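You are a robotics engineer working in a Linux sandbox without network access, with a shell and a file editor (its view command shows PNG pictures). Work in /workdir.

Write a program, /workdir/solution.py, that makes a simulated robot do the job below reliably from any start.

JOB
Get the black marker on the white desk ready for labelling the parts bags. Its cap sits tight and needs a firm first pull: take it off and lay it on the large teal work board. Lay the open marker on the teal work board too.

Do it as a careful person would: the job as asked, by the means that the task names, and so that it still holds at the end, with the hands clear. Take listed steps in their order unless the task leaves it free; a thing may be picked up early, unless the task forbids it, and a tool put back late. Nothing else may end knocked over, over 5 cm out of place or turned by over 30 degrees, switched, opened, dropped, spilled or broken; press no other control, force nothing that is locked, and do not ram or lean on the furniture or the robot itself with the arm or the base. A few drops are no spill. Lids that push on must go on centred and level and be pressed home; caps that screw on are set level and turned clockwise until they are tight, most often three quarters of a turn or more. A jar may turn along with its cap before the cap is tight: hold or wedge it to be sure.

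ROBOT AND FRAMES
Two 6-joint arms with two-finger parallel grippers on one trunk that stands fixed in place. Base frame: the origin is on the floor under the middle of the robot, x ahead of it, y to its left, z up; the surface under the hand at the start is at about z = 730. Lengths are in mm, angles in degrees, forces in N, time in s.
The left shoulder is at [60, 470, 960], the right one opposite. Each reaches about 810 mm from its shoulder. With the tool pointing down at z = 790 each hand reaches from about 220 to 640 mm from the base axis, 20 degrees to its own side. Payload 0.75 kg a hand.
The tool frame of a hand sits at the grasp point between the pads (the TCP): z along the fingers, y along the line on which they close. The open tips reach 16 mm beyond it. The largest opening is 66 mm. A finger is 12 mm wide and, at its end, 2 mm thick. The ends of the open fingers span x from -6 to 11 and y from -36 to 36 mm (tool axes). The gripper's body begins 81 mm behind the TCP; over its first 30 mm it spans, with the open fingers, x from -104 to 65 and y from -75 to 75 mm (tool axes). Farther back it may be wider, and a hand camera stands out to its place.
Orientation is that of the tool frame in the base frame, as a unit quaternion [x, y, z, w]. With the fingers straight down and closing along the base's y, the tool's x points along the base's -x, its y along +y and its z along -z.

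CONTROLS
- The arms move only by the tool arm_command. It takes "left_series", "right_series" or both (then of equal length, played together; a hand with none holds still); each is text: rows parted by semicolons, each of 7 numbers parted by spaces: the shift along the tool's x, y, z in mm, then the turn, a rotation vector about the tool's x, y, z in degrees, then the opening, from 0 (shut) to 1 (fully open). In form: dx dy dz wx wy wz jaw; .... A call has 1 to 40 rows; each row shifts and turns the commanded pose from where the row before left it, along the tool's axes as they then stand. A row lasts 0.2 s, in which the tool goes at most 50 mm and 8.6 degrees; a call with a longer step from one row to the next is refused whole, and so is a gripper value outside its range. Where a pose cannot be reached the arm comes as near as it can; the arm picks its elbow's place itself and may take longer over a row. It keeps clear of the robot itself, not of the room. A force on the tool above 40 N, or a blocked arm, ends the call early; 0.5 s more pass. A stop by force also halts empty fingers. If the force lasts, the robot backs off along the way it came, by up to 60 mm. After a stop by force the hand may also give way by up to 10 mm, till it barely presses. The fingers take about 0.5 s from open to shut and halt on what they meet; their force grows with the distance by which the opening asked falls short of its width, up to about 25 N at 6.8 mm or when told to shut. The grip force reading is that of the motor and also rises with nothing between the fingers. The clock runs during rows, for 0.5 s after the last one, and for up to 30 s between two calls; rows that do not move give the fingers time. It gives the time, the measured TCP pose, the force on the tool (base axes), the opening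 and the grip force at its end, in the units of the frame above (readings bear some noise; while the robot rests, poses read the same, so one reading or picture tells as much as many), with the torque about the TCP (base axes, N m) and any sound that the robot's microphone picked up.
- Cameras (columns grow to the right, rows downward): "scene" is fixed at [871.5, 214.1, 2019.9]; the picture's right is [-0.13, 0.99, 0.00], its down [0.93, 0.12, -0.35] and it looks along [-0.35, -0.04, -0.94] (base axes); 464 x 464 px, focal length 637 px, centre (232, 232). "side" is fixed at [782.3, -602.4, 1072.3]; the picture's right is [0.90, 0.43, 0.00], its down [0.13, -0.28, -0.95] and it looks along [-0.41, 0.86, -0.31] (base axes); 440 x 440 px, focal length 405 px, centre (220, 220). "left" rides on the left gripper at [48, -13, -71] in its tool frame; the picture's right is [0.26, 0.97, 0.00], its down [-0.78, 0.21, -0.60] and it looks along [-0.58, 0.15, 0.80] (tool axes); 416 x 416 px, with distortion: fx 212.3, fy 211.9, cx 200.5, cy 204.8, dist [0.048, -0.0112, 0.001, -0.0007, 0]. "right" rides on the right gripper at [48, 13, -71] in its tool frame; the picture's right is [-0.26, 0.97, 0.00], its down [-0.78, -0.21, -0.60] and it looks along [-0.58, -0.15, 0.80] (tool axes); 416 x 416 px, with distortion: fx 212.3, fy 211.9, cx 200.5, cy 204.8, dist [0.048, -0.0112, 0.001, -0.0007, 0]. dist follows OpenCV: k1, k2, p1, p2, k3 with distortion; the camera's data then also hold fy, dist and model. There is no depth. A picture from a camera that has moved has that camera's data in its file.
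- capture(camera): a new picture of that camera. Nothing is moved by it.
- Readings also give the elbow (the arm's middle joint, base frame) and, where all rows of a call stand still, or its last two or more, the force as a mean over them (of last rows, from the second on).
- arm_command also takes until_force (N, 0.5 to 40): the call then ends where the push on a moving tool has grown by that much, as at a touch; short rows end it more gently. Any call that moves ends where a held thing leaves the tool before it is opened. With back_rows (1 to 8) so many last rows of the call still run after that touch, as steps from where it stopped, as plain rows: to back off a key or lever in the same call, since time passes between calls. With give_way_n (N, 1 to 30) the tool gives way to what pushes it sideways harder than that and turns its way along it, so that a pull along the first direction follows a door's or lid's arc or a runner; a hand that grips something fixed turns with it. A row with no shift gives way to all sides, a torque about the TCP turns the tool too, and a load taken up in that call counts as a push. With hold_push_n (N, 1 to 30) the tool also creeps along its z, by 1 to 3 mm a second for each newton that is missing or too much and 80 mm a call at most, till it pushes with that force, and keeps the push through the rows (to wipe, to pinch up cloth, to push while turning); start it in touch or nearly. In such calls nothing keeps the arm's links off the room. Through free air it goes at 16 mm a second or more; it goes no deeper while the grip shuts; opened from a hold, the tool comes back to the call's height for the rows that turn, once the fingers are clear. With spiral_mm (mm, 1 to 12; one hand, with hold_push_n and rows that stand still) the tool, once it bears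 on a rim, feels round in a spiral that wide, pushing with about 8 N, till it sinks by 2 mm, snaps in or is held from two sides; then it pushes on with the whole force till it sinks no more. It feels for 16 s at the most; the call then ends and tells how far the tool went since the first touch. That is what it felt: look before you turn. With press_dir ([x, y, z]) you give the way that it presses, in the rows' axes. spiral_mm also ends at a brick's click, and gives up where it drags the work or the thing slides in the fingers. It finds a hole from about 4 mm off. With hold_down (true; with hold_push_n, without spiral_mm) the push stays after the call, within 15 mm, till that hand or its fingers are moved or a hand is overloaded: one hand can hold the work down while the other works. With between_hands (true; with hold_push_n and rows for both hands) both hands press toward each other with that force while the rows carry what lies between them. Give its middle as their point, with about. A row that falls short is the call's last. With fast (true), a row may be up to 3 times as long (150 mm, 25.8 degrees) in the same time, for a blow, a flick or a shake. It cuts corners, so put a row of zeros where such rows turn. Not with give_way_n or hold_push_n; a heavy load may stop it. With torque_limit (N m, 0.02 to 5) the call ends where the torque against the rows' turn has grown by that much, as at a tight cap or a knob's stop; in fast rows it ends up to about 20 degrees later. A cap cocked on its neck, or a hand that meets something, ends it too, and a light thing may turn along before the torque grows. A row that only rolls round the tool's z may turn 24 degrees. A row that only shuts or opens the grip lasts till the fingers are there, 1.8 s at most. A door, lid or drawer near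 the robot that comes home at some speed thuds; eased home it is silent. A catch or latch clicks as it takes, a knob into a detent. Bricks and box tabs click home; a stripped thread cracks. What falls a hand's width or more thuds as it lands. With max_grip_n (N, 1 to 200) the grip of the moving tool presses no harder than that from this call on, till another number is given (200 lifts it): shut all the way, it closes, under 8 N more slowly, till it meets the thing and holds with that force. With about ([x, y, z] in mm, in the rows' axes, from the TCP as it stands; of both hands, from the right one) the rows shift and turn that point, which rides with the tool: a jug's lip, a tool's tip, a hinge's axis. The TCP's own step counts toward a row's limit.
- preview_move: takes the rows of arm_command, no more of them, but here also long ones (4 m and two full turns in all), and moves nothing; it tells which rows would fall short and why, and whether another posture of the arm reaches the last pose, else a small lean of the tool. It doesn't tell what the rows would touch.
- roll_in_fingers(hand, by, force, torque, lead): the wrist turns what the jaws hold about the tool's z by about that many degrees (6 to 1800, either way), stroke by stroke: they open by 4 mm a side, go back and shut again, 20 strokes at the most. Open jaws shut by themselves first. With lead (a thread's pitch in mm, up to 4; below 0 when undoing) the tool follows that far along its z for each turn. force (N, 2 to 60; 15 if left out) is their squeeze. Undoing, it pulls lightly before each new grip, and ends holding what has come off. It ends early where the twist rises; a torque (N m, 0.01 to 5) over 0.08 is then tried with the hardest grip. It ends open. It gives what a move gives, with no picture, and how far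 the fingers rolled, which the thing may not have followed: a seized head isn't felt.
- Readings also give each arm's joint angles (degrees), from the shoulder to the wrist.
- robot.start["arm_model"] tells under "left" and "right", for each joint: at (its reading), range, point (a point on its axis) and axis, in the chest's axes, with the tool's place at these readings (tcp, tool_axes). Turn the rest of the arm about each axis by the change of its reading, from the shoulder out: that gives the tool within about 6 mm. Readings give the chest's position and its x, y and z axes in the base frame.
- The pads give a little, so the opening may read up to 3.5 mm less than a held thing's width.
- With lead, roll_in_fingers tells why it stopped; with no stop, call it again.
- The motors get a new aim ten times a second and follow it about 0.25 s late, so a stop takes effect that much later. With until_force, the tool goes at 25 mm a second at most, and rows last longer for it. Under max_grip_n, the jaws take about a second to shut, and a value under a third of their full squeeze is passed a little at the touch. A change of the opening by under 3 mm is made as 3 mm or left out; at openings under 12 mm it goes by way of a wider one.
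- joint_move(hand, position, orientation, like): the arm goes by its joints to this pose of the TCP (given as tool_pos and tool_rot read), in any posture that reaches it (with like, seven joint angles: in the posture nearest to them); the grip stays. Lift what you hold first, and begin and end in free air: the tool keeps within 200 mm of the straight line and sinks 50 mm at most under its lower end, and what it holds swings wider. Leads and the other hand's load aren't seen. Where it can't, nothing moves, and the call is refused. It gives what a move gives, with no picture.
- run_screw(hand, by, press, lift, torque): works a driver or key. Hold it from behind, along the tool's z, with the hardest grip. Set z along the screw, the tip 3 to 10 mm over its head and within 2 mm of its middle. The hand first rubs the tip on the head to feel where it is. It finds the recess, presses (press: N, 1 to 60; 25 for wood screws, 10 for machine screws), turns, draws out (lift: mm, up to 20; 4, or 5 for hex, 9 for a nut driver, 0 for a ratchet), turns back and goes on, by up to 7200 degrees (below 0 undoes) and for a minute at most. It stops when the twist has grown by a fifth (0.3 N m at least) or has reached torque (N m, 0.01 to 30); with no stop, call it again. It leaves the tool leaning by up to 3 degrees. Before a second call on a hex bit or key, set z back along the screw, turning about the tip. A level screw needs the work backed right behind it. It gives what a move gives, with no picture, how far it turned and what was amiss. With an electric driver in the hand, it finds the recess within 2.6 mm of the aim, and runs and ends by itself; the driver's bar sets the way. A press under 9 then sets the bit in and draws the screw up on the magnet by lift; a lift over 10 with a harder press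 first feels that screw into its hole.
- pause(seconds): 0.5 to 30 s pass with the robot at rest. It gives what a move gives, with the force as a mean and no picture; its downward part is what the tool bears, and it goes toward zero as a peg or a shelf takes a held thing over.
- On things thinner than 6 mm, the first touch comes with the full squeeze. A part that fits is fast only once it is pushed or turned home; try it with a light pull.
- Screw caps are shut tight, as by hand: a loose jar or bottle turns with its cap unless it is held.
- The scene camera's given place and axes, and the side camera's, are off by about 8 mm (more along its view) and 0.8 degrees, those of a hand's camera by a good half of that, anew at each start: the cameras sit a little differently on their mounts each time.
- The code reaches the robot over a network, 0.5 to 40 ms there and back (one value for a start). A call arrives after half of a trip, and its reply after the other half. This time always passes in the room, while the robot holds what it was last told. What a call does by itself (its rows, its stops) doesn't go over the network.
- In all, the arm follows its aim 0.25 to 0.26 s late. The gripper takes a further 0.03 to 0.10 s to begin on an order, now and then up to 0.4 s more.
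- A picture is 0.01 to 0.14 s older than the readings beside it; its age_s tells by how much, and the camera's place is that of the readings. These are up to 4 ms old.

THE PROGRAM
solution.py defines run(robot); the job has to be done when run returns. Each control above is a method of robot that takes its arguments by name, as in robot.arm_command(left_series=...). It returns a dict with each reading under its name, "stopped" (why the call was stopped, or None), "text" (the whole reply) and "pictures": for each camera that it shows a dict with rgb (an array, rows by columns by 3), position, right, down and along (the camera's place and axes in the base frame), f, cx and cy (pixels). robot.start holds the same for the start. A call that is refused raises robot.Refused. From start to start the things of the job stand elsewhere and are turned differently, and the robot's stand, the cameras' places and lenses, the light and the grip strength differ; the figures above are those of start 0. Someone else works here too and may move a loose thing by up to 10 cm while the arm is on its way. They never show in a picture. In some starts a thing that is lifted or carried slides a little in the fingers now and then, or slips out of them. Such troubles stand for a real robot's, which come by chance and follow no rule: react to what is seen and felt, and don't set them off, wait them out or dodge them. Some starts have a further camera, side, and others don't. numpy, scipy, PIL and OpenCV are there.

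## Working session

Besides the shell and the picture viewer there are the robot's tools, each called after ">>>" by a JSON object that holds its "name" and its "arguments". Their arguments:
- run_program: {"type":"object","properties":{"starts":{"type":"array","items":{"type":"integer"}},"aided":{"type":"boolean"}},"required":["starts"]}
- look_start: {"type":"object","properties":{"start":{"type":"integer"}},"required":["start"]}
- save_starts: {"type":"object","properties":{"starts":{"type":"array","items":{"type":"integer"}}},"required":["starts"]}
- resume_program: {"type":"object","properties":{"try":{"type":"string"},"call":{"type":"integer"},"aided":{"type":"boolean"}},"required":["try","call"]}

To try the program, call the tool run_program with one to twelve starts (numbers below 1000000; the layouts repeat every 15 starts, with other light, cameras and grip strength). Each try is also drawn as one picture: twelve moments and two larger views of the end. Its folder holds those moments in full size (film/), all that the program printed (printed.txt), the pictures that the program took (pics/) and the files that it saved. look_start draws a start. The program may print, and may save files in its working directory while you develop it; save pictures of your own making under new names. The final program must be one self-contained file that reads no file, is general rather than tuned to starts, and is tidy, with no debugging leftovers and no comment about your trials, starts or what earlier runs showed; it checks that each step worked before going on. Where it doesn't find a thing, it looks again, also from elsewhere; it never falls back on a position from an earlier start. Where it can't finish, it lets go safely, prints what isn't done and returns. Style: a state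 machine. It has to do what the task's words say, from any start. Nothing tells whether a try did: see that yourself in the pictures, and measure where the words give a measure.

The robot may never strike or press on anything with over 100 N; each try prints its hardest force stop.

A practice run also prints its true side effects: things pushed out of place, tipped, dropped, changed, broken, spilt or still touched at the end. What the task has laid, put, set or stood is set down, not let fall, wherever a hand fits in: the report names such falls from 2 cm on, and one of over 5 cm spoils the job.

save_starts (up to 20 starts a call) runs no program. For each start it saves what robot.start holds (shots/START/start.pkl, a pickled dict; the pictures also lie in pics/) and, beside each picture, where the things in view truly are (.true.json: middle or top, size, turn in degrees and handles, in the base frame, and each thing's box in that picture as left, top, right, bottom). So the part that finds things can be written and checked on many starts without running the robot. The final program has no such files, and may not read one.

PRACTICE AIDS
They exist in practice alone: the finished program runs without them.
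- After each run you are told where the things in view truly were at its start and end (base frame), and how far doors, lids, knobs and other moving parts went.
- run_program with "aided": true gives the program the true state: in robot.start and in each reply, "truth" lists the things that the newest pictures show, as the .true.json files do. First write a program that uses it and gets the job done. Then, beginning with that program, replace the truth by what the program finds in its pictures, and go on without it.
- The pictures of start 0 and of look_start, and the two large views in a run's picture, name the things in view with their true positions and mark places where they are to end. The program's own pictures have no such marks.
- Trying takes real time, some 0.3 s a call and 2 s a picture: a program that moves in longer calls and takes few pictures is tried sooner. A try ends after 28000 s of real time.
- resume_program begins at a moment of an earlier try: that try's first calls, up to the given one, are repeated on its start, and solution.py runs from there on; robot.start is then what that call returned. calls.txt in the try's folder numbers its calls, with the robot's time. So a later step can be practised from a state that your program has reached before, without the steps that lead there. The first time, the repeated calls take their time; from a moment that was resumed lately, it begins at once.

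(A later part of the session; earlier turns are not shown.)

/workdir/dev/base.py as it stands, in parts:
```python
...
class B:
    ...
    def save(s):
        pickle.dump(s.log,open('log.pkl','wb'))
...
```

>>> {"name": "run_program", "arguments": {"starts": [1057,2063,3071,4084,5095,6106,7118,8129,9140,10152,11163,12174], "aided": false}}

```text
start 1057: the program ran to its end; ended at 115 s after 139 calls; force stops 0; side effects: none; picture: runs/024_start1057/film.png
truly, at the start (base frame, mm): black marker middle [441.0, 14.0, 735.0], turned 0.0 degrees; work board middle [688.0, 178.0, 736.0], turned 89.0 degrees; remote back cover middle [580.0, -135.0, 742.0], turned 170.0 degrees; car remote middle [587.0, -136.0, 735.0], turned 170.0 degrees; marker cap middle [441.0, 73.0, 736.0], turned 0.0 degrees; remote back cover middle [610.0, -225.0, 742.0], turned -170.0 degrees; car remote middle [617.0, -224.0, 735.0], turned -170.0 degrees; remote back cover middle [675.0, -115.0, 742.0], turned 94.0 degrees; open plastic bag middle [550.0, 355.0, 789.0]; new remote shell middle [676.0, -122.0, 735.0], turned 94.0 degrees; coin cell middle [542.0, -365.0, 736.0], turned -90.0 degrees; small plastic bag middle [558.0, 248.0, 744.0]; small plastic bag middle [563.0, 165.0, 744.0]; plastic job tag middle [682.0, -230.0, 731.0], turned -94.0 degrees; coin cell middle [539.0, -395.0, 736.0], turned -90.0 degrees; cell tray middle [540.0, -395.0, 733.0], turned 90.0 degrees
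truly, at the end (base frame, mm): black marker middle [564.0, 43.0, 747.0], turned -15.0 degrees; work board middle [688.0, 178.0, 736.0], turned 89.0 degrees; open plastic bag middle [550.0, 355.0, 789.0]; coin cell middle [542.0, -365.0, 736.0], turned -90.0 degrees; small plastic bag middle [558.0, 248.0, 744.0]; coin cell middle [539.0, -395.0, 736.0], turned -90.0 degrees; cell tray middle [540.0, -395.0, 733.0], turned 90.0 degrees; small plastic bag middle [563.0, 165.0, 744.0]; remote back cover middle [610.0, -225.0, 742.0], turned -170.0 degrees; remote back cover middle [580.0, -135.0, 742.0], turned 170.0 degrees; marker cap middle [534.0, 78.0, 748.0], turned 32.0 degrees; car remote middle [617.0, -224.0, 735.0], turned -170.0 degrees; car remote middle [587.0, -136.0, 735.0], turned 170.0 degrees; signal tester button middle [686.0, -325.0, 755.0], slid to -0.0 (shut 0.0, open 2.0); signal tester middle [680.0, -325.0, 741.0], turned -90.0 degrees; cell tester middle [665.0, -415.0, 742.0], turned -90.0 degrees
truly, parts that move: signal tester button slides from 0 (shut) to 2 (open) mm: -0 at the start, -0 to -0 on the way, -0 at the end
SURVEY
INSPECT
GRIP_BARREL
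GRIP_CAP
PULL
LAY_CAP
LAY_MARKER
SURVEY
Done: the cap and the open marker lie on the work board.

start 2063: the program ran to its end; ended at 116 s after 140 calls; force stops 0; side effects: none; picture: runs/024_start2063/film.png
truly, at the start (base frame, mm): black marker middle [391.0, 64.0, 735.0], turned 0.0 degrees; work board middle [638.0, 228.0, 736.0], turned 89.0 degrees; open plastic bag middle [500.0, 405.0, 789.0]; small plastic bag middle [508.0, 298.0, 744.0]; marker cap middle [391.0, 123.0, 736.0], turned 0.0 degrees; small plastic bag middle [513.0, 215.0, 744.0]; remote back cover middle [530.0, -85.0, 742.0], turned 170.0 degrees; car remote middle [537.0, -86.0, 735.0], turned 170.0 degrees; remote back cover middle [560.0, -175.0, 742.0], turned -170.0 degrees; bag of spare parts middle [700.0, 378.0, 772.0]; car remote middle [567.0, -174.0, 735.0], turned -170.0 degrees; coin cell middle [492.0, -315.0, 736.0], turned -90.0 degrees; remote back cover middle [625.0, -65.0, 742.0], turned 94.0 degrees; new remote shell middle [626.0, -72.0, 735.0], turned 94.0 degrees; coin cell middle [489.0, -345.0, 736.0], turned -90.0 degrees; cell tray middle [490.0, -345.0, 733.0], turned 90.0 degrees
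truly, at the end (base frame, mm): black marker middle [514.0, 90.0, 747.0], turned -29.0 degrees; work board middle [642.0, 230.0, 736.0], turned 89.0 degrees; coin cell middle [492.0, -315.0, 736.0], turned -90.0 degrees; open plastic bag middle [502.0, 407.0, 789.0]; coin cell middle [489.0, -345.0, 736.0], turned -90.0 degrees; small plastic bag middle [511.0, 300.0, 744.0]; cell tray middle [490.0, -345.0, 733.0], turned 90.0 degrees; coin cell middle [492.0, -375.0, 736.0], turned -90.0 degrees; small plastic bag middle [517.0, 217.0, 744.0]; marker cap middle [495.0, 142.0, 748.0], turned 34.0 degrees; remote back cover middle [560.0, -175.0, 742.0], turned -170.0 degrees; car remote middle [567.0, -174.0, 735.0], turned -170.0 degrees; remote back cover middle [530.0, -85.0, 742.0], turned 170.0 degrees; remote shell middle [557.0, -469.0, 741.0], turned 176.0 degrees; car remote middle [537.0, -86.0, 735.0], turned 170.0 degrees; cell tester button middle [621.0, -365.0, 755.0], slid to -0.0 (shut 0.0, open 2.0)
truly, parts that move: cell tester button slides from 0 (shut) to 2 (open) mm: -0 at the start, -0 to -0 on the way, -0 at the end; signal tester button slides from 0 (shut) to 2 (open) mm: -0 at the start, -0 to -0 on the way, -0 at the end
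SURVEY
INSPECT
GRIP_BARREL
GRIP_CAP
PULL
LAY_CAP
LAY_MARKER
SURVEY
Done: the cap and the open marker lie on the work board.

start 3071: the program ran to its end; ended at 146 s after 181 calls; force stops 0; side effects: none; picture: runs/024_start3071/film.png
truly, at the start (base frame, mm): black marker middle [391.0, 14.0, 735.0], turned 0.0 degrees; work board middle [638.0, 178.0, 736.0], turned 89.0 degrees; remote back cover middle [530.0, -135.0, 742.0], turned 170.0 degrees; car remote middle [537.0, -136.0, 735.0], turned 170.0 degrees; remote back cover middle [560.0, -225.0, 742.0], turned -170.0 degrees; car remote middle [567.0, -224.0, 735.0], turned -170.0 degrees; marker cap middle [391.0, 72.0, 736.0], turned 0.0 degrees; open plastic bag middle [500.0, 355.0, 789.0]; small plastic bag middle [513.0, 165.0, 744.0]; small plastic bag middle [508.0, 248.0, 744.0]; remote back cover middle [625.0, -115.0, 742.0], turned 94.0 degrees; new remote shell middle [625.0, -122.0, 735.0], turned 94.0 degrees; coin cell middle [492.0, -365.0, 736.0], turned -90.0 degrees; plastic job tag middle [632.0, -230.0, 731.0], turned -94.0 degrees; coin cell middle [489.0, -395.0, 736.0], turned -90.0 degrees; cell tray middle [490.0, -395.0, 733.0], turned 90.0 degrees
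truly, at the end (base frame, mm): black marker middle [526.0, 50.0, 747.0], turned -26.0 degrees; work board middle [638.0, 178.0, 736.0], turned 89.0 degrees; open plastic bag middle [500.0, 355.0, 789.0]; small plastic bag middle [508.0, 248.0, 744.0]; coin cell middle [492.0, -365.0, 736.0], turned -90.0 degrees; coin cell middle [489.0, -395.0, 736.0], turned -90.0 degrees; cell tray middle [490.0, -395.0, 733.0], turned 90.0 degrees; coin cell middle [492.0, -425.0, 736.0], turned -90.0 degrees; small plastic bag middle [513.0, 165.0, 744.0]; remote back cover middle [560.0, -225.0, 742.0], turned -170.0 degrees; car remote middle [567.0, -224.0, 735.0], turned -170.0 degrees; remote back cover middle [530.0, -135.0, 742.0], turned 170.0 degrees; marker cap middle [486.0, 84.0, 748.0], turned 27.0 degrees; car remote middle [537.0, -136.0, 735.0], turned 170.0 degrees; signal tester button middle [636.0, -325.0, 755.0], slid to -0.0 (shut 0.0, open 2.0); signal tester middle [630.0, -325.0, 741.0], turned -90.0 degrees
truly, parts that move: signal tester button slides from 0 (shut) to 2 (open) mm: -0 at the start, -0 to -0 on the way, -0 at the end
SURVEY
INSPECT
GRIP_BARREL
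GRIP_CAP
PULL
LAY_CAP
LAY_MARKER
SURVEY
Done: the cap and the open marker lie on the work board.

start 4084: the program ran to its end; ended at 121 s after 143 calls; force stops 0; side effects: none; picture: runs/024_start4084/film.png
truly, at the start (base frame, mm): black marker middle [441.0, 14.0, 735.0], turned 0.0 degrees; work board middle [688.0, 178.0, 736.0], turned 89.0 degrees; open plastic bag middle [550.0, 355.0, 789.0]; small plastic bag middle [558.0, 248.0, 744.0]; remote back cover middle [580.0, -135.0, 742.0], turned 170.0 degrees; car remote middle [587.0, -136.0, 735.0], turned 170.0 degrees; small plastic bag middle [563.0, 165.0, 744.0]; marker cap middle [441.0, 73.0, 736.0], turned 0.0 degrees; remote back cover middle [610.0, -225.0, 742.0], turned -170.0 degrees; car remote middle [617.0, -224.0, 735.0], turned -170.0 degrees; bag of spare parts middle [750.0, 328.0, 772.0]; remote back cover middle [675.0, -115.0, 742.0], turned 94.0 degrees; new remote shell middle [676.0, -122.0, 735.0], turned 94.0 degrees; coin cell middle [542.0, -365.0, 736.0], turned -90.0 degrees; plastic job tag middle [682.0, -230.0, 731.0], turned -94.0 degrees; coin cell middle [539.0, -395.0, 736.0], turned -90.0 degrees
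truly, at the end (base frame, mm): black marker middle [564.0, 54.0, 747.0], turned -26.0 degrees; work board middle [687.0, 178.0, 736.0], turned 89.0 degrees; open plastic bag middle [550.0, 355.0, 789.0]; coin cell middle [542.0, -365.0, 736.0], turned -90.0 degrees; small plastic bag middle [558.0, 248.0, 744.0]; coin cell middle [539.0, -395.0, 736.0], turned -90.0 degrees; cell tray middle [540.0, -395.0, 733.0], turned 90.0 degrees; coin cell middle [542.0, -425.0, 736.0], turned -90.0 degrees; small plastic bag middle [562.0, 165.0, 744.0]; remote back cover middle [610.0, -225.0, 742.0], turned -170.0 degrees; remote back cover middle [580.0, -135.0, 742.0], turned 170.0 degrees; marker cap middle [536.0, 80.0, 748.0], turned 24.0 degrees; car remote middle [617.0, -224.0, 735.0], turned -170.0 degrees; car remote middle [587.0, -136.0, 735.0], turned 170.0 degrees; signal tester button middle [686.0, -325.0, 755.0], slid to -0.0 (shut 0.0, open 2.0); signal tester middle [680.0, -325.0, 741.0], turned -90.0 degrees
truly, parts that move: signal tester button slides from 0 (shut) to 2 (open) mm: -0 at the start, -0 to -0 on the way, -0 at the end
SURVEY
INSPECT
GRIP_BARREL
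GRIP_CAP
PULL
LAY_CAP
LAY_MARKER
SURVEY
Done: the cap and the open marker lie on the work board.

start 5095: the program ran to its end; ended at 121 s after 144 calls; force stops 0; side effects: none; picture: runs/024_start5095/film.png
truly, at the start (base frame, mm): black marker middle [391.0, 64.0, 735.0], turned 0.0 degrees; work board middle [638.0, 228.0, 736.0], turned 89.0 degrees; open plastic bag middle [500.0, 405.0, 789.0]; small plastic bag middle [508.0, 298.0, 744.0]; small plastic bag middle [513.0, 215.0, 744.0]; remote back cover middle [530.0, -85.0, 742.0], turned 170.0 degrees; bag of spare parts middle [700.0, 378.0, 772.0]; car remote middle [537.0, -86.0, 735.0], turned 170.0 degrees; marker cap middle [391.0, 122.0, 736.0], turned 0.0 degrees; remote back cover middle [560.0, -175.0, 742.0], turned -170.0 degrees; car remote middle [567.0, -174.0, 735.0], turned -170.0 degrees; remote back cover middle [625.0, -65.0, 742.0], turned 94.0 degrees; new remote shell middle [625.0, -72.0, 735.0], turned 94.0 degrees; coin cell middle [492.0, -315.0, 736.0], turned -90.0 degrees; coin cell middle [489.0, -345.0, 736.0], turned -90.0 degrees; plastic job tag middle [632.0, -180.0, 731.0], turned -94.0 degrees
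truly, at the end (base frame, mm): black marker middle [525.0, 98.0, 747.0], turned -24.0 degrees; work board middle [640.0, 228.0, 736.0], turned 89.0 degrees; coin cell middle [492.0, -315.0, 736.0], turned -90.0 degrees; open plastic bag middle [501.0, 404.0, 789.0]; coin cell middle [489.0, -345.0, 736.0], turned -90.0 degrees; cell tray middle [490.0, -345.0, 733.0], turned 90.0 degrees; small plastic bag middle [509.0, 297.0, 744.0]; coin cell middle [492.0, -375.0, 736.0], turned -90.0 degrees; small plastic bag middle [514.0, 214.0, 744.0]; marker cap middle [491.0, 133.0, 748.0], turned 28.0 degrees; remote back cover middle [560.0, -175.0, 742.0], turned -170.0 degrees; car remote middle [567.0, -174.0, 735.0], turned -170.0 degrees; remote back cover middle [530.0, -85.0, 742.0], turned 170.0 degrees; car remote middle [537.0, -86.0, 735.0], turned 170.0 degrees; cell tester middle [615.0, -365.0, 742.0], turned -90.0 degrees; signal tester button middle [636.0, -275.0, 755.0], slid to -0.0 (shut 0.0, open 2.0)
truly, parts that move: signal tester button slides from 0 (shut) to 2 (open) mm: -0 at the start, -0 to -0 on the way, -0 at the end
SURVEY
INSPECT
GRIP_BARREL
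GRIP_CAP
PULL
LAY_CAP
LAY_MARKER
SURVEY
Done: the cap and the open marker lie on the work board.

start 6106: the program ran to its end; ended at 113 s after 137 calls; force stops 0; side effects: none; picture: runs/024_start6106/film.png
truly, at the start (base frame, mm): black marker middle [391.0, 14.0, 735.0], turned 0.0 degrees; work board middle [637.0, 194.0, 736.0], turned 89.0 degrees; open plastic bag middle [500.0, 355.0, 789.0]; small plastic bag middle [508.0, 248.0, 744.0]; marker cap middle [391.0, 72.0, 736.0], turned 0.0 degrees; small plastic bag middle [513.0, 165.0, 744.0]; remote back cover middle [530.0, -135.0, 742.0], turned 170.0 degrees; car remote middle [537.0, -136.0, 735.0], turned 170.0 degrees; remote back cover middle [560.0, -225.0, 742.0], turned -170.0 degrees; remote back cover middle [625.0, -115.0, 742.0], turned 94.0 degrees; car remote middle [567.0, -224.0, 735.0], turned -170.0 degrees; new remote shell middle [625.0, -122.0, 735.0], turned 94.0 degrees; bag of spare parts middle [700.0, 328.0, 772.0]; plastic job tag middle [632.0, -230.0, 731.0], turned -94.0 degrees; coin cell middle [492.0, -365.0, 736.0], turned -90.0 degrees; plastic job tag middle [679.0, -218.0, 731.0], turned -87.0 degrees
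truly, at the end (base frame, mm): black marker middle [528.0, 51.0, 747.0], turned -34.0 degrees; work board middle [637.0, 194.0, 736.0], turned 89.0 degrees; open plastic bag middle [500.0, 355.0, 789.0]; coin cell middle [492.0, -365.0, 736.0], turned -90.0 degrees; small plastic bag middle [508.0, 248.0, 744.0]; coin cell middle [489.0, -395.0, 736.0], turned -90.0 degrees; cell tray middle [490.0, -395.0, 733.0], turned 90.0 degrees; small plastic bag middle [513.0, 165.0, 744.0]; remote back cover middle [560.0, -225.0, 742.0], turned -170.0 degrees; car remote middle [567.0, -224.0, 735.0], turned -170.0 degrees; remote back cover middle [530.0, -135.0, 742.0], turned 170.0 degrees; marker cap middle [497.0, 96.0, 748.0], turned 33.0 degrees; car remote middle [537.0, -136.0, 735.0], turned 170.0 degrees; signal tester button middle [636.0, -325.0, 755.0], slid to -0.0 (shut 0.0, open 2.0); signal tester middle [630.0, -325.0, 741.0], turned -90.0 degrees; cell tester button middle [621.0, -415.0, 755.0], slid to -0.0 (shut 0.0, open 2.0)
truly, parts that move: signal tester button slides from 0 (shut) to 2 (open) mm: -0 at the start, -0 to -0 on the way, -0 at the end; cell tester button slides from 0 (shut) to 2 (open) mm: -0 at the start, -0 to -0 on the way, -0 at the end
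SURVEY
INSPECT
GRIP_BARREL
GRIP_CAP
PULL
LAY_CAP
LAY_MARKER
SURVEY
Done: the cap and the open marker lie on the work board.

start 7118: the program ran to its end; ended at 119 s after 142 calls; force stops 0; side effects: none; picture: runs/024_start7118/film.png
truly, at the start (base frame, mm): black marker middle [391.0, 64.0, 735.0], turned 0.0 degrees; work board middle [638.0, 228.0, 736.0], turned 89.0 degrees; remote back cover middle [530.0, -85.0, 742.0], turned 170.0 degrees; car remote middle [537.0, -86.0, 735.0], turned 170.0 degrees; remote back cover middle [560.0, -175.0, 742.0], turned -170.0 degrees; open plastic bag middle [500.0, 405.0, 789.0]; car remote middle [567.0, -174.0, 735.0], turned -170.0 degrees; marker cap middle [391.0, 122.0, 736.0], turned 0.0 degrees; remote back cover middle [625.0, -65.0, 742.0], turned 94.0 degrees; new remote shell middle [625.0, -72.0, 735.0], turned 94.0 degrees; small plastic bag middle [508.0, 298.0, 744.0]; coin cell middle [492.0, -315.0, 736.0], turned -90.0 degrees; plastic job tag middle [632.0, -180.0, 731.0], turned -94.0 degrees; small plastic bag middle [513.0, 215.0, 744.0]; coin cell middle [489.0, -345.0, 736.0], turned -90.0 degrees; cell tray middle [490.0, -345.0, 733.0], turned 90.0 degrees
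truly, at the end (base frame, mm): black marker middle [515.0, 94.0, 747.0], turned -25.0 degrees; work board middle [638.0, 228.0, 736.0], turned 89.0 degrees; coin cell middle [492.0, -315.0, 736.0], turned -90.0 degrees; open plastic bag middle [500.0, 405.0, 789.0]; cell tray middle [490.0, -345.0, 733.0], turned 90.0 degrees; small plastic bag middle [508.0, 298.0, 744.0]; small plastic bag middle [513.0, 215.0, 744.0]; marker cap middle [486.0, 136.0, 748.0], turned 33.0 degrees; remote back cover middle [560.0, -175.0, 742.0], turned -170.0 degrees; car remote middle [567.0, -174.0, 735.0], turned -170.0 degrees; remote back cover middle [530.0, -85.0, 742.0], turned 170.0 degrees; remote shell middle [557.0, -469.0, 741.0], turned 176.0 degrees; car remote middle [537.0, -86.0, 735.0], turned 170.0 degrees; cell tester middle [615.0, -365.0, 742.0], turned -90.0 degrees; signal tester button middle [636.0, -275.0, 755.0], slid to -0.0 (shut 0.0, open 2.0); signal tester middle [630.0, -275.0, 741.0], turned -90.0 degrees
truly, parts that move: cell tester button slides from 0 (shut) to 2 (open) mm: -0 at the start, -0 to -0 on the way, -0 at the end; signal tester button slides from 0 (shut) to 2 (open) mm: -0 at the start, -0 to -0 on the way, -0 at the end
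SURVEY
INSPECT
GRIP_BARREL
GRIP_CAP
PULL
LAY_CAP
LAY_MARKER
SURVEY
Done: the cap and the open marker lie on the work board.

start 8129: the program ran to its end; ended at 120 s after 142 calls; force stops 0; side effects: none; picture: runs/024_start8129/film.png
truly, at the start (base frame, mm): black marker middle [391.0, 14.0, 735.0], turned 0.0 degrees; work board middle [638.0, 178.0, 736.0], turned 89.0 degrees; open plastic bag middle [500.0, 355.0, 789.0]; small plastic bag middle [508.0, 248.0, 744.0]; small plastic bag middle [513.0, 165.0, 744.0]; marker cap middle [391.0, 72.0, 736.0], turned 0.0 degrees; remote back cover middle [530.0, -135.0, 742.0], turned 170.0 degrees; car remote middle [537.0, -136.0, 735.0], turned 170.0 degrees; remote back cover middle [560.0, -225.0, 742.0], turned -170.0 degrees; bag of spare parts middle [700.0, 328.0, 772.0]; car remote middle [567.0, -224.0, 735.0], turned -170.0 degrees; remote back cover middle [625.0, -115.0, 742.0], turned 94.0 degrees; new remote shell middle [625.0, -122.0, 735.0], turned 94.0 degrees; coin cell middle [492.0, -365.0, 736.0], turned -90.0 degrees; plastic job tag middle [632.0, -230.0, 731.0], turned -94.0 degrees; coin cell middle [489.0, -395.0, 736.0], turned -90.0 degrees
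truly, at the end (base frame, mm): black marker middle [514.0, 49.0, 747.0], turned -24.0 degrees; work board middle [638.0, 178.0, 736.0], turned 89.0 degrees; open plastic bag middle [500.0, 355.0, 789.0]; small plastic bag middle [508.0, 248.0, 744.0]; coin cell middle [492.0, -365.0, 736.0], turned -90.0 degrees; coin cell middle [489.0, -395.0, 736.0], turned -90.0 degrees; cell tray middle [490.0, -395.0, 733.0], turned 90.0 degrees; small plastic bag middle [513.0, 165.0, 744.0]; remote back cover middle [560.0, -225.0, 742.0], turned -170.0 degrees; car remote middle [567.0, -224.0, 735.0], turned -170.0 degrees; remote back cover middle [530.0, -135.0, 742.0], turned 170.0 degrees; marker cap middle [483.0, 83.0, 748.0], turned 28.0 degrees; car remote middle [537.0, -136.0, 735.0], turned 170.0 degrees; signal tester middle [630.0, -325.0, 741.0], turned -90.0 degrees; plastic job tag middle [632.0, -230.0, 731.0], turned -94.0 degrees; remote back cover middle [625.0, -115.0, 742.0], turned 94.0 degrees
truly, parts that move: signal tester button slides from 0 (shut) to 2 (open) mm: -0 at the start, -0 to -0 on the way, -0 at the end
SURVEY
INSPECT
GRIP_BARREL
GRIP_CAP
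PULL
LAY_CAP
LAY_MARKER
SURVEY
Done: the cap and the open marker lie on the work board.

start 9140: the program ran to its end; ended at 123 s after 146 calls; force stops 0; side effects: none; picture: runs/024_start9140/film.png
truly, at the start (base frame, mm): black marker middle [391.0, 64.0, 735.0], turned 0.0 degrees; work board middle [638.0, 228.0, 736.0], turned 89.0 degrees; open plastic bag middle [500.0, 405.0, 789.0]; small plastic bag middle [508.0, 298.0, 744.0]; small plastic bag middle [513.0, 215.0, 744.0]; marker cap middle [391.0, 123.0, 736.0], turned 0.0 degrees; remote back cover middle [530.0, -85.0, 742.0], turned 170.0 degrees; car remote middle [537.0, -86.0, 735.0], turned 170.0 degrees; remote back cover middle [560.0, -175.0, 742.0], turned -170.0 degrees; car remote middle [567.0, -174.0, 735.0], turned -170.0 degrees; remote back cover middle [625.0, -65.0, 742.0], turned 94.0 degrees; new remote shell middle [626.0, -72.0, 735.0], turned 94.0 degrees; bag of spare parts middle [700.0, 378.0, 772.0]; plastic job tag middle [632.0, -180.0, 731.0], turned -94.0 degrees; coin cell middle [492.0, -315.0, 736.0], turned -90.0 degrees; coin cell middle [489.0, -345.0, 736.0], turned -90.0 degrees
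truly, at the end (base frame, mm): black marker middle [526.0, 90.0, 747.0], turned -30.0 degrees; work board middle [640.0, 228.0, 736.0], turned 89.0 degrees; coin cell middle [492.0, -315.0, 736.0], turned -90.0 degrees; open plastic bag middle [500.0, 404.0, 789.0]; coin cell middle [489.0, -345.0, 736.0], turned -90.0 degrees; cell tray middle [490.0, -345.0, 733.0], turned 90.0 degrees; small plastic bag middle [509.0, 298.0, 744.0]; coin cell middle [492.0, -375.0, 736.0], turned -90.0 degrees; small plastic bag middle [514.0, 214.0, 744.0]; marker cap middle [488.0, 145.0, 748.0], turned 34.0 degrees; remote back cover middle [560.0, -175.0, 742.0], turned -170.0 degrees; car remote middle [567.0, -174.0, 735.0], turned -170.0 degrees; remote back cover middle [530.0, -85.0, 742.0], turned 170.0 degrees; remote shell middle [557.0, -469.0, 741.0], turned 176.0 degrees; cell tester button middle [621.0, -365.0, 755.0], slid to -0.0 (shut 0.0, open 2.0); car remote middle [537.0, -86.0, 735.0], turned 170.0 degrees
truly, parts that move: cell tester button slides from 0 (shut) to 2 (open) mm: -0 at the start, -0 to -0 on the way, -0 at the end; signal tester button slides from 0 (shut) to 2 (open) mm: -0 at the start, -0 to -0 on the way, -0 at the end
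SURVEY
INSPECT
GRIP_BARREL
GRIP_CAP
PULL
LAY_CAP
LAY_MARKER
SURVEY
Done: the cap and the open marker lie on the work board.

start 10152: the program ran to its end; ended at 160 s after 194 calls; force stops 0; side effects: none; picture: runs/024_start10152/film.png
truly, at the start (base frame, mm): black marker middle [391.0, 14.0, 735.0], turned 0.0 degrees; work board middle [638.0, 178.0, 736.0], turned 89.0 degrees; marker cap middle [391.0, 72.0, 736.0], turned 0.0 degrees; open plastic bag middle [500.0, 355.0, 789.0]; small plastic bag middle [508.0, 248.0, 744.0]; remote back cover middle [530.0, -135.0, 742.0], turned 170.0 degrees; small plastic bag middle [513.0, 165.0, 744.0]; car remote middle [537.0, -136.0, 735.0], turned 170.0 degrees; remote back cover middle [560.0, -225.0, 742.0], turned -170.0 degrees; car remote middle [567.0, -224.0, 735.0], turned -170.0 degrees; remote back cover middle [625.0, -115.0, 742.0], turned 94.0 degrees; bag of spare parts middle [700.0, 328.0, 772.0]; new remote shell middle [625.0, -122.0, 735.0], turned 94.0 degrees; coin cell middle [492.0, -365.0, 736.0], turned -90.0 degrees; plastic job tag middle [632.0, -230.0, 731.0], turned -94.0 degrees; coin cell middle [489.0, -395.0, 736.0], turned -90.0 degrees
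truly, at the end (base frame, mm): black marker middle [519.0, 40.0, 747.0], turned -19.0 degrees; work board middle [638.0, 178.0, 736.0], turned 89.0 degrees; open plastic bag middle [500.0, 355.0, 789.0]; small plastic bag middle [508.0, 248.0, 744.0]; coin cell middle [492.0, -365.0, 736.0], turned -90.0 degrees; coin cell middle [489.0, -395.0, 736.0], turned -90.0 degrees; cell tray middle [490.0, -395.0, 733.0], turned 90.0 degrees; coin cell middle [492.0, -425.0, 736.0], turned -90.0 degrees; small plastic bag middle [513.0, 165.0, 744.0]; remote back cover middle [560.0, -225.0, 742.0], turned -170.0 degrees; car remote middle [567.0, -224.0, 735.0], turned -170.0 degrees; remote back cover middle [530.0, -135.0, 742.0], turned 170.0 degrees; marker cap middle [484.0, 87.0, 748.0], turned 28.0 degrees; car remote middle [537.0, -136.0, 735.0], turned 170.0 degrees; signal tester button middle [636.0, -325.0, 755.0], slid to -0.0 (shut 0.0, open 2.0); signal tester middle [630.0, -325.0, 741.0], turned -90.0 degrees
truly, parts that move: signal tester button slides from 0 (shut) to 2 (open) mm: -0 at the start, -0 to -0 on the way, -0 at the end
SURVEY
INSPECT
GRIP_BARREL
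GRIP_CAP
PULL
LAY_CAP
LAY_MARKER
The marker hangs low in the fingers and is set down to level it.
SURVEY
Done: the cap and the open marker lie on the work board.

start 11163: the program ran to its end; ended at 119 s after 146 calls; force stops 0; side effects: none; picture: runs/024_start11163/film.png
truly, at the start (base frame, mm): black marker middle [441.0, -36.0, 735.0], turned 0.0 degrees; work board middle [668.0, 136.0, 736.0], turned 94.0 degrees; open plastic bag middle [550.0, 305.0, 789.0]; small plastic bag middle [558.0, 198.0, 744.0]; marker cap middle [441.0, 22.0, 736.0], turned 0.0 degrees; small plastic bag middle [563.0, 115.0, 744.0]; remote back cover middle [580.0, -185.0, 742.0], turned 170.0 degrees; car remote middle [587.0, -186.0, 735.0], turned 170.0 degrees; bag of spare parts middle [752.0, 278.0, 771.0]; remote back cover middle [610.0, -275.0, 742.0], turned -170.0 degrees; car remote middle [617.0, -274.0, 735.0], turned -170.0 degrees; remote back cover middle [675.0, -165.0, 742.0], turned 94.0 degrees; new remote shell middle [675.0, -172.0, 735.0], turned 94.0 degrees
truly, at the end (base frame, mm): black marker middle [566.0, -3.0, 747.0], turned -18.0 degrees; work board middle [671.0, 138.0, 736.0], turned 94.0 degrees; open plastic bag middle [552.0, 306.0, 789.0]; coin cell middle [542.0, -415.0, 736.0], turned -90.0 degrees; small plastic bag middle [561.0, 200.0, 744.0]; cell tray middle [540.0, -445.0, 733.0], turned 90.0 degrees; remote back cover middle [580.0, -185.0, 742.0], turned 170.0 degrees; car remote middle [587.0, -186.0, 735.0], turned 170.0 degrees; remote back cover middle [610.0, -275.0, 742.0], turned -170.0 degrees; car remote middle [617.0, -274.0, 735.0], turned -170.0 degrees; small plastic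 bag middle [567.0, 117.0, 744.0]; marker cap middle [537.0, 50.0, 748.0], turned 34.0 degrees; plastic job tag middle [682.0, -280.0, 731.0], turned -94.0 degrees; signal tester button middle [686.0, -375.0, 755.0], slid to -0.0 (shut 0.0, open 2.0); signal tester middle [680.0, -375.0, 741.0], turned -90.0 degrees; remote back cover middle [675.0, -165.0, 742.0], turned 94.0 degrees
truly, parts that move: signal tester button slides from 0 (shut) to 2 (open) mm: -0 at the start, -0 to -0 on the way, -0 at the end
SURVEY
INSPECT
GRIP_BARREL
GRIP_CAP
PULL
LAY_CAP
LAY_MARKER
SURVEY
Done: the cap and the open marker lie on the work board.

start 12174: the program ran to its end; ended at 124 s after 149 calls; force stops 0; side effects: none; picture: runs/024_start12174/film.png
truly, at the start (base frame, mm): black marker middle [391.0, 14.0, 735.0], turned 0.0 degrees; work board middle [638.0, 178.0, 736.0], turned 89.0 degrees; open plastic bag middle [500.0, 355.0, 789.0]; small plastic bag middle [508.0, 248.0, 744.0]; small plastic bag middle [513.0, 165.0, 744.0]; remote back cover middle [530.0, -135.0, 742.0], turned 170.0 degrees; car remote middle [537.0, -136.0, 735.0], turned 170.0 degrees; marker cap middle [391.0, 72.0, 736.0], turned 0.0 degrees; remote back cover middle [560.0, -225.0, 742.0], turned -170.0 degrees; car remote middle [567.0, -224.0, 735.0], turned -170.0 degrees; remote back cover middle [625.0, -115.0, 742.0], turned 94.0 degrees; new remote shell middle [625.0, -122.0, 735.0], turned 94.0 degrees; bag of spare parts middle [700.0, 328.0, 772.0]; coin cell middle [492.0, -365.0, 736.0], turned -90.0 degrees; plastic job tag middle [632.0, -230.0, 731.0], turned -94.0 degrees; coin cell middle [489.0, -395.0, 736.0], turned -90.0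 degrees
truly, at the end (base frame, mm): black marker middle [514.0, 48.0, 747.0], turned -25.0 degrees; work board middle [638.0, 178.0, 736.0], turned 89.0 degrees; open plastic bag middle [500.0, 355.0, 789.0]; small plastic bag middle [508.0, 248.0, 744.0]; coin cell middle [492.0, -365.0, 736.0], turned -90.0 degrees; coin cell middle [489.0, -395.0, 736.0], turned -90.0 degrees; cell tray middle [490.0, -395.0, 733.0], turned 90.0 degrees; coin cell middle [492.0, -425.0, 736.0], turned -90.0 degrees; small plastic bag middle [513.0, 165.0, 744.0]; remote back cover middle [560.0, -225.0, 742.0], turned -170.0 degrees; car remote middle [567.0, -224.0, 735.0], turned -170.0 degrees; remote back cover middle [530.0, -135.0, 742.0], turned 170.0 degrees; marker cap middle [492.0, 87.0, 748.0], turned 28.0 degrees; car remote middle [537.0, -136.0, 735.0], turned 170.0 degrees; signal tester button middle [636.0, -325.0, 755.0], slid to -0.0 (shut 0.0, open 2.0); signal tester middle [630.0, -325.0, 741.0], turned -90.0 degrees
truly, parts that move: signal tester button slides from 0 (shut) to 2 (open) mm: -0 at the start, -0 to -0 on the way, -0 at the end
SURVEY
INSPECT
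GRIP_BARREL
GRIP_CAP
PULL
LAY_CAP
LAY_MARKER
SURVEY
Done: the cap and the open marker lie on the work board.
```

View /workdir/runs/024_start10152/film.png

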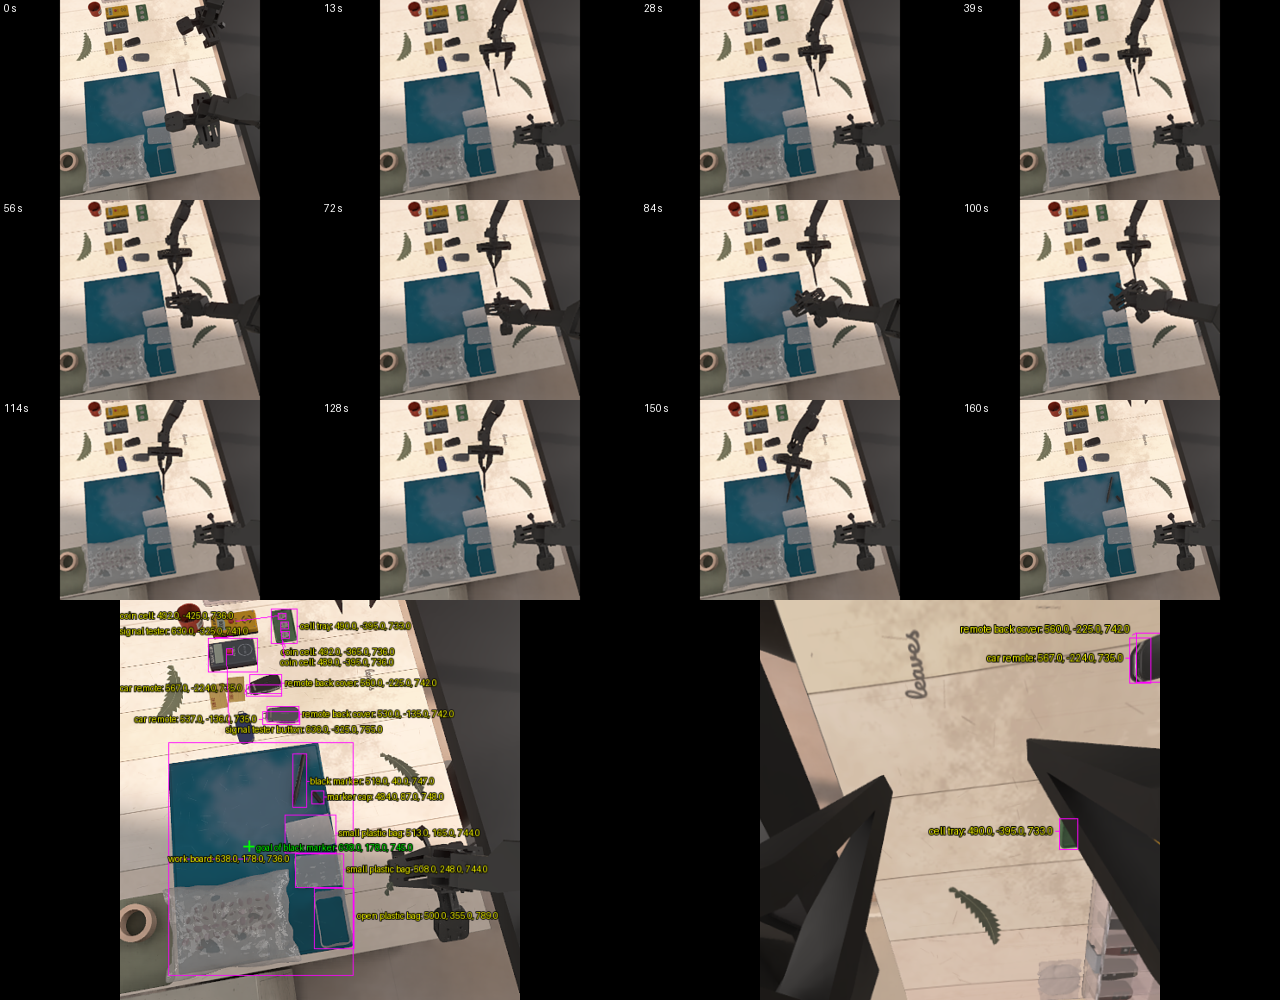

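View /workdir/runs/024_start3071/film.png

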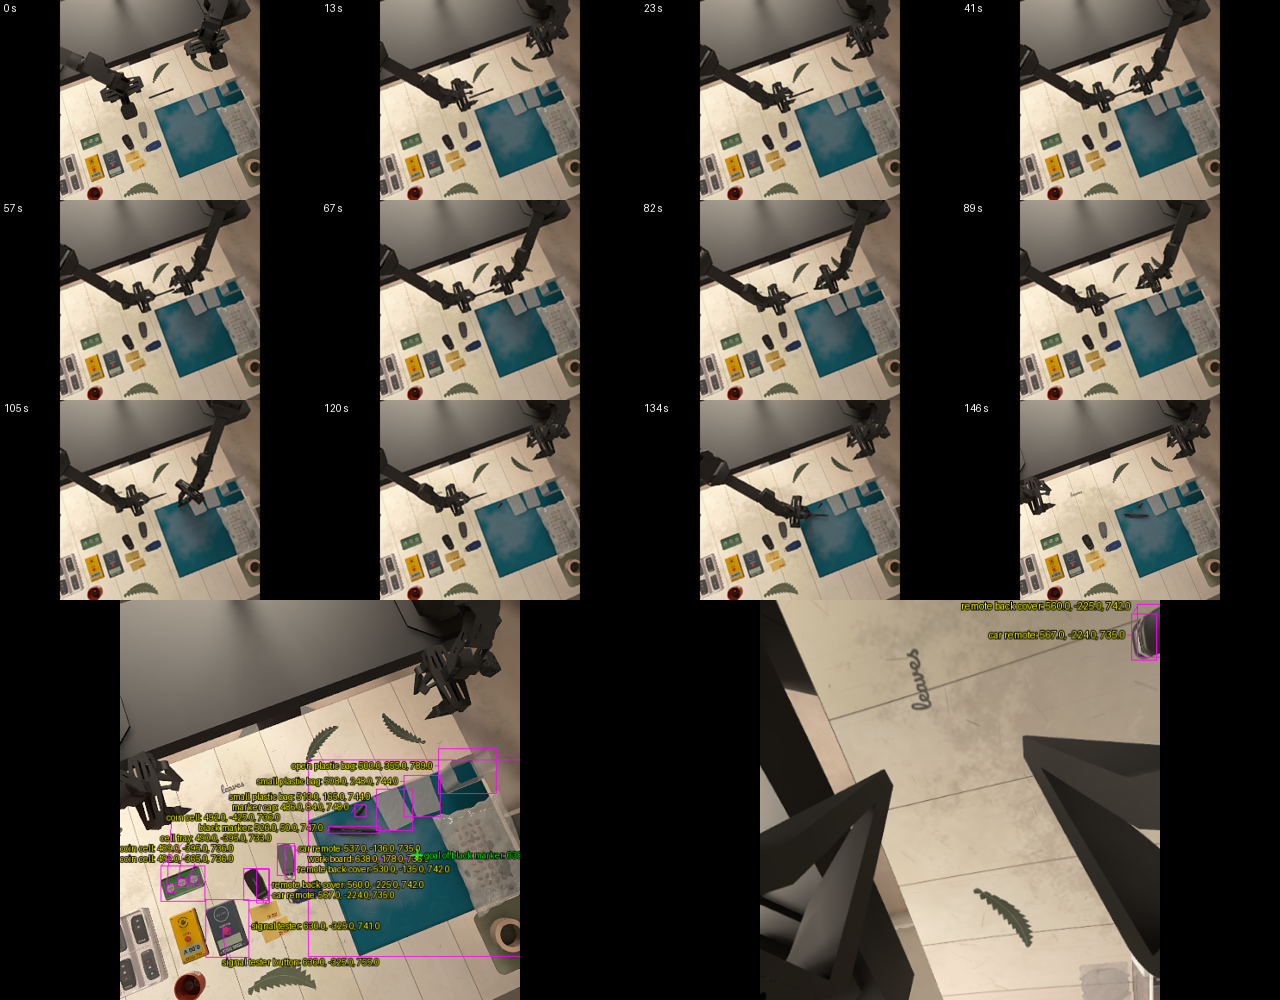

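```bash
cd /workdir/runs && cut -c1-110 024_start3071/calls.txt | grep -n -i capture; echo; cut -c1-110 024_start12174/calls.txt | grep -i capture; echo; cut -c1-110 024_start10152/calls.txt | grep -i capture; ls 024_start10152/pics | grep png | tr '\n' ' '; echo; ls 024_start3071/pics | grep png | tr '\n' ' '
```

```text
3:3 6.8 s capture
5:5 10.8 s capture
9:9 14.6 s capture
24:24 24.9 s capture
27:27 28.4 s capture
31:31 32.1 s capture
44:44 41.5 s capture
62:62 54.5 s capture
83:83 69.8 s capture
102:102 83.8 s capture
116:116 95.5 s capture
135:135 110.6 s capture
137:137 113.3 s capture
146:146 119.7 s capture
148:148 120.6 s capture
150:150 121.6 s capture
152:152 122.6 s capture
154:154 123.5 s capture
156:156 124.6 s capture
158:158 125.7 s capture
160:160 126.9 s capture
179:179 142.5 s capture
181:181 146.0 s capture

3 6.3 s capture
5 10.0 s capture
8 13.3 s capture
23 23.9 s capture
26 27.4 s capture
33 33.3 s capture
45 42.1 s capture
64 55.9 s capture
78 67.9 s capture
96 82.6 s capture
98 85.3 s capture
107 92.0 s capture
109 93.2 s capture
111 94.2 s capture
113 95.2 s capture
115 96.2 s capture
117 97.3 s capture
119 98.4 s capture
121 99.7 s capture
123 100.8 s capture
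147 120.2 s capture
149 123.8 s capture

3 6.5 s capture
5 10.7 s capture
8 13.8 s capture
24 25.4 s capture
43 39.5 s capture
46 43.0 s capture
49 46.1 s capture
65 57.9 s capture
84 72.5 s capture
97 83.6 s capture
116 99.6 s capture
118 102.3 s capture
127 109.3 s capture
129 110.3 s capture
131 111.4 s capture
133 112.4 s capture
160 133.1 s capture
162 134.1 s capture
164 135.2 s capture
166 136.3 s capture
168 137.3 s capture
170 138.9 s capture
172 139.9 s capture
192 156.5 s capture
194 160.2 s capture
000_left.png 000_right.png 000_scene.png 000_side.png 004_scene.png 006_right.png 010_right.png 028_right.png 050_right.png 053_left.png 057_left.png 075_left.png 097_scene.png 112_left.png 134_left.png 136_scene.png 146_right.png 148_right.png 150_right.png 152_right.png 182_right.png 184_right.png 187_right.png 189_right.png 191_right.png 193_right.png 195_right.png 217_right.png 220_scene.png 
000_left.png 000_right.png 000_scene.png 000_side.png 004_scene.png 006_right.png 011_right.png 028_right.png 031_left.png 036_left.png 051_left.png 071_left.png 095_left.png 117_scene.png 133_left.png 154_left.png 157_scene.png 167_right.png 169_right.png 171_right.png 173_right.png 175_right.png 177_right.png 179_right.png 182_right.png 203_right.png 205_scene.png 
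```

```bash
cd /workdir && python3 -c "
from PIL import Image, ImageDraw
names=[('024_start10152',n) for n in ('146_right','150_right','152_right','182_right')]+[('024_start3071',n) for n in ('036_left','051_left','071_left','095_left')]
W=Image.new('RGB',(416*4,416*2))
for i,(r,n) in enumerate(names):
    im=Image.open(f'runs/{r}/pics/{n}.png').convert('RGB'); ImageDraw.Draw(im).text((5,5),r+' '+n,fill=(255,0,0)); W.paste(im,(416*(i%4),416*(i//4)))
W.save('dev/check_024.png')"
```

```text
(no output)
```

View /workdir/dev/check_024.png

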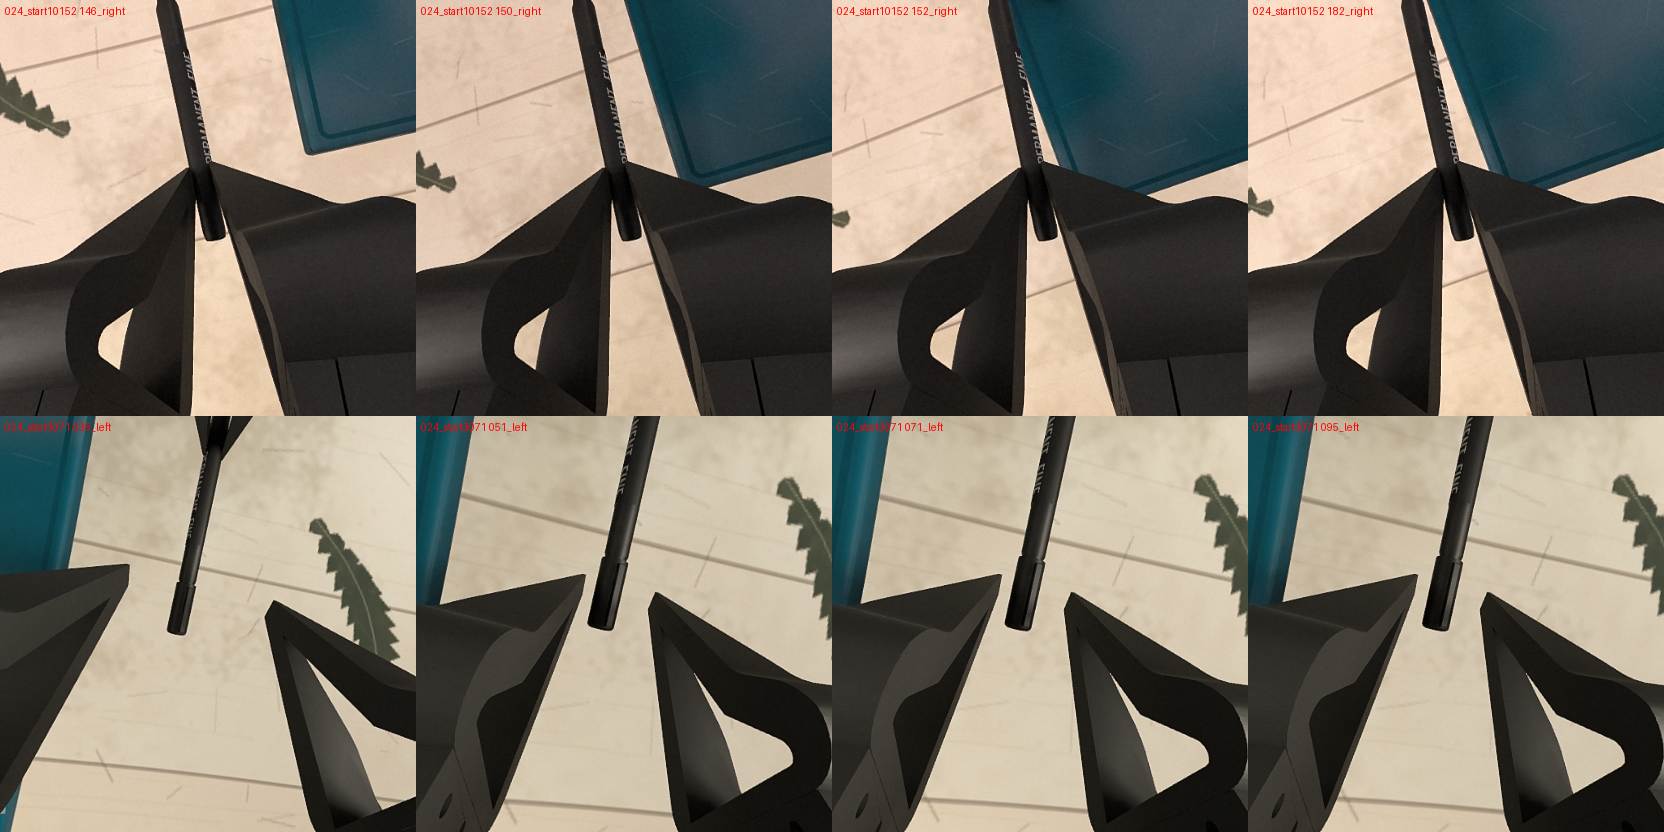

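```bash
cd /workdir && cat build.sh; ls dev src; cat dev/ed.py; sed -n 40,90p runs/024_start3071/calls.txt | cut -c1-220; cat runs/024_start10152/pics/152_right.json
```

```text
#!/bin/sh
# build.sh [dev [scenario.py]]
cd /workdir; cat src/[a-e]_*.py > solution.py
[ -n "$1" ] && cat dev/hooks.py $2 >> solution.py
python3 -m py_compile solution.py
dev:
base.py
candidate1.py
check_024.png
collect.py
droop.py
e1.py
e2.py
ed.py
edge.py
gm.py
hooks.py
kin.py
kt.py
mont.py
off.py
plan_t.py
regress.py
replay.py
s_drop.py
s_edge.py
s_place.py
s_resume.py
s_sag.py
s_tight.py
summ.py
td.py
tip.py
tipfit.py
top.py
vt.py

src:
a_head.py
b_vision.py
c_motion.py
d_plan.py
e_job.py
def sub(f,a,b):
    f='/workdir/src/'+f
    s=open(f).read(); assert s.count(a)==1,(f,a,s.count(a)); open(f,'w').write(s.replace(a,b))
40 39.2 s arm_command
41 39.9 s arm_command
42 40.8 s arm_command
43 41.5 s arm_command
44 41.5 s capture
45 42.6 s arm_command
46 43.5 s arm_command
47 44.2 s arm_command
48 44.9 s arm_command
49 45.6 s arm_command
50 46.4 s arm_command
51 47.1 s arm_command
52 47.8 s arm_command
53 48.5 s arm_command
54 49.2 s arm_command
55 50.0 s arm_command
56 50.7 s arm_command
57 51.4 s arm_command
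58 52.1 s arm_command
59 52.8 s arm_command
60 53.5 s arm_command
61 54.5 s arm_command
62 54.5 s capture
63 55.7 s arm_command
64 56.7 s arm_command
65 57.4 s arm_command
66 58.1 s arm_command
67 58.8 s arm_command
68 59.6 s arm_command
69 60.3 s arm_command
70 61.0 s arm_command
71 61.7 s arm_command
72 62.4 s arm_command
73 63.1 s arm_command
74 63.9 s arm_command
75 64.6 s arm_command
76 65.3 s arm_command
77 66.0 s arm_command
78 66.7 s arm_command
79 67.5 s arm_command
80 68.4 s arm_command
81 69.1 s arm_command
82 69.8 s arm_command
83 69.8 s capture
84 71.0 s arm_command
85 71.8 s arm_command
86 72.5 s arm_command
87 73.4 s arm_command
88 74.1 s arm_command
89 74.9 s arm_command
90 75.8 s arm_command
{"position": [454.2, -46.7, 865.7], "right": [0.8807, -0.4443, -0.1638], "down": [-0.453, -0.8913, -0.0185], "along": [-0.1377, 0.0906, -0.9863], "f": 212.3, "cx": 200.5, "cy": 204.8, "fy": 211.9, "dist": [0.048, -0.0112, 0.001, -0.0007, 0], "model": "radial", "age_s": 0.024}
```

```bash
cd /workdir && for f in dev/hook*.py src/*dev* src/z*; do [ -f $f ] && echo "## $f" && cat $f; done 2>/dev/null | head -250
```

```text
## dev/hooks.py


# ================= development hooks
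import pickle, traceback, time as _time
np.set_printoptions(precision=1, suppress=True, linewidth=220)
_LOG = []
_F = open('trace.txt', 'w')
_print = print
def print(*a):
    _print(*a); _print(*a, file=_F)
def dbg(*a): _print('   ', *a, file=_F)
def _show(r): return f"[c={r.centre} h={r.heading:.1f} L={r.length:.1f} w={r.width:.1f} ew={np.array(r.end_widths)} free={r.free} q={r.quality:.2f}]"
class _Proxy:
    def __init__(s, r): s.r = r; s.start = r.start; s.Refused = r.Refused; s.n = 0; _LOG.append(('start', {}, r.start))
    def capture(s, **k):
        r = s.r.capture(**k); s.n += 1; _LOG.append(('capture', k, r)); dbg('#', s.n, 'capture', k['camera'], 'log', len(_LOG) - 1); return r
    def arm_command(s, **k):
        r = s.r.arm_command(**k); s.n += 1; _LOG.append(('arm', k, r))
        for h in ('left', 'right'):
            if h + '_series' in k:
                R = Rotation.from_quat(r[h + '_tool_rot']).as_matrix()
                rows = np.array([[float(x) for x in row.split()] for row in k[h + '_series'].split(';')])
                dbg(f"#{s.n} {h[0]} t={r['t']:.1f} d={R @ rows[:, :3].sum(0)} toe={np.array(r[h + '_tool_pos']) + R @ TOE} h={heading_of(R[:, 0]):.1f} ln={np.degrees(np.arcsin(R[2, 0])):.1f} rl={np.degrees(np.arcsin(R[2, 1])):.1f} F={np.array(r[h + '_contact_force'])} w={r[h + '_width']} g={r[h + '_grip_force']}", r['stopped'] or '', *[l for l in r['text'].split('\n') if ':' not in l or 'sound' in l or 'hear' in l])
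        return r
    def __getattr__(s, n): return getattr(s.r, n)
def _wrap(owner, name, fmt):
    f = owner[name] if isinstance(owner, dict) else getattr(owner, name)
    def g(*a, **k):
        t = _time.process_time(); r = f(*a, **k); dbg('>', name, fmt(a, r), f'({_time.process_time() - t:.1f}s)'); return r
    if isinstance(owner, dict): owner[name] = g
    else: setattr(owner, name, g)
_wrap(globals(), 'find_thing', lambda a, r: r and f'{r.shape} {_show(r.rod)} share={r.board_share:.2f} misfit={r.misfit:.2f}')
_wrap(globals(), 'camera_offset', lambda a, r: r)
_wrap(globals(), 'best_spot', lambda a, r: (a[2].arm.side, a[2].lean, r))
_wrap(Ground, 'align', lambda a, r: (a[1].side, a[0].grid.centre - MAP.centre))
_wrap(Job, 'aim', lambda a, r: f'{_show(a[1].rod)} want={a[1].toe} miss={a[1].toe - a[1].arm.toe[:2]}')
_run = run
def run(robot):
    p = _Proxy(robot)
    try:
        if 'scenario' in globals(): scenario(p)
        else: _run(p)
    except Exception:
        print(traceback.format_exc())
    _F.close()
    pickle.dump(_LOG, open('log.pkl', 'wb'))
```

```bash
cd /workdir && ./build.sh dev && echo built
```

```text
built
```

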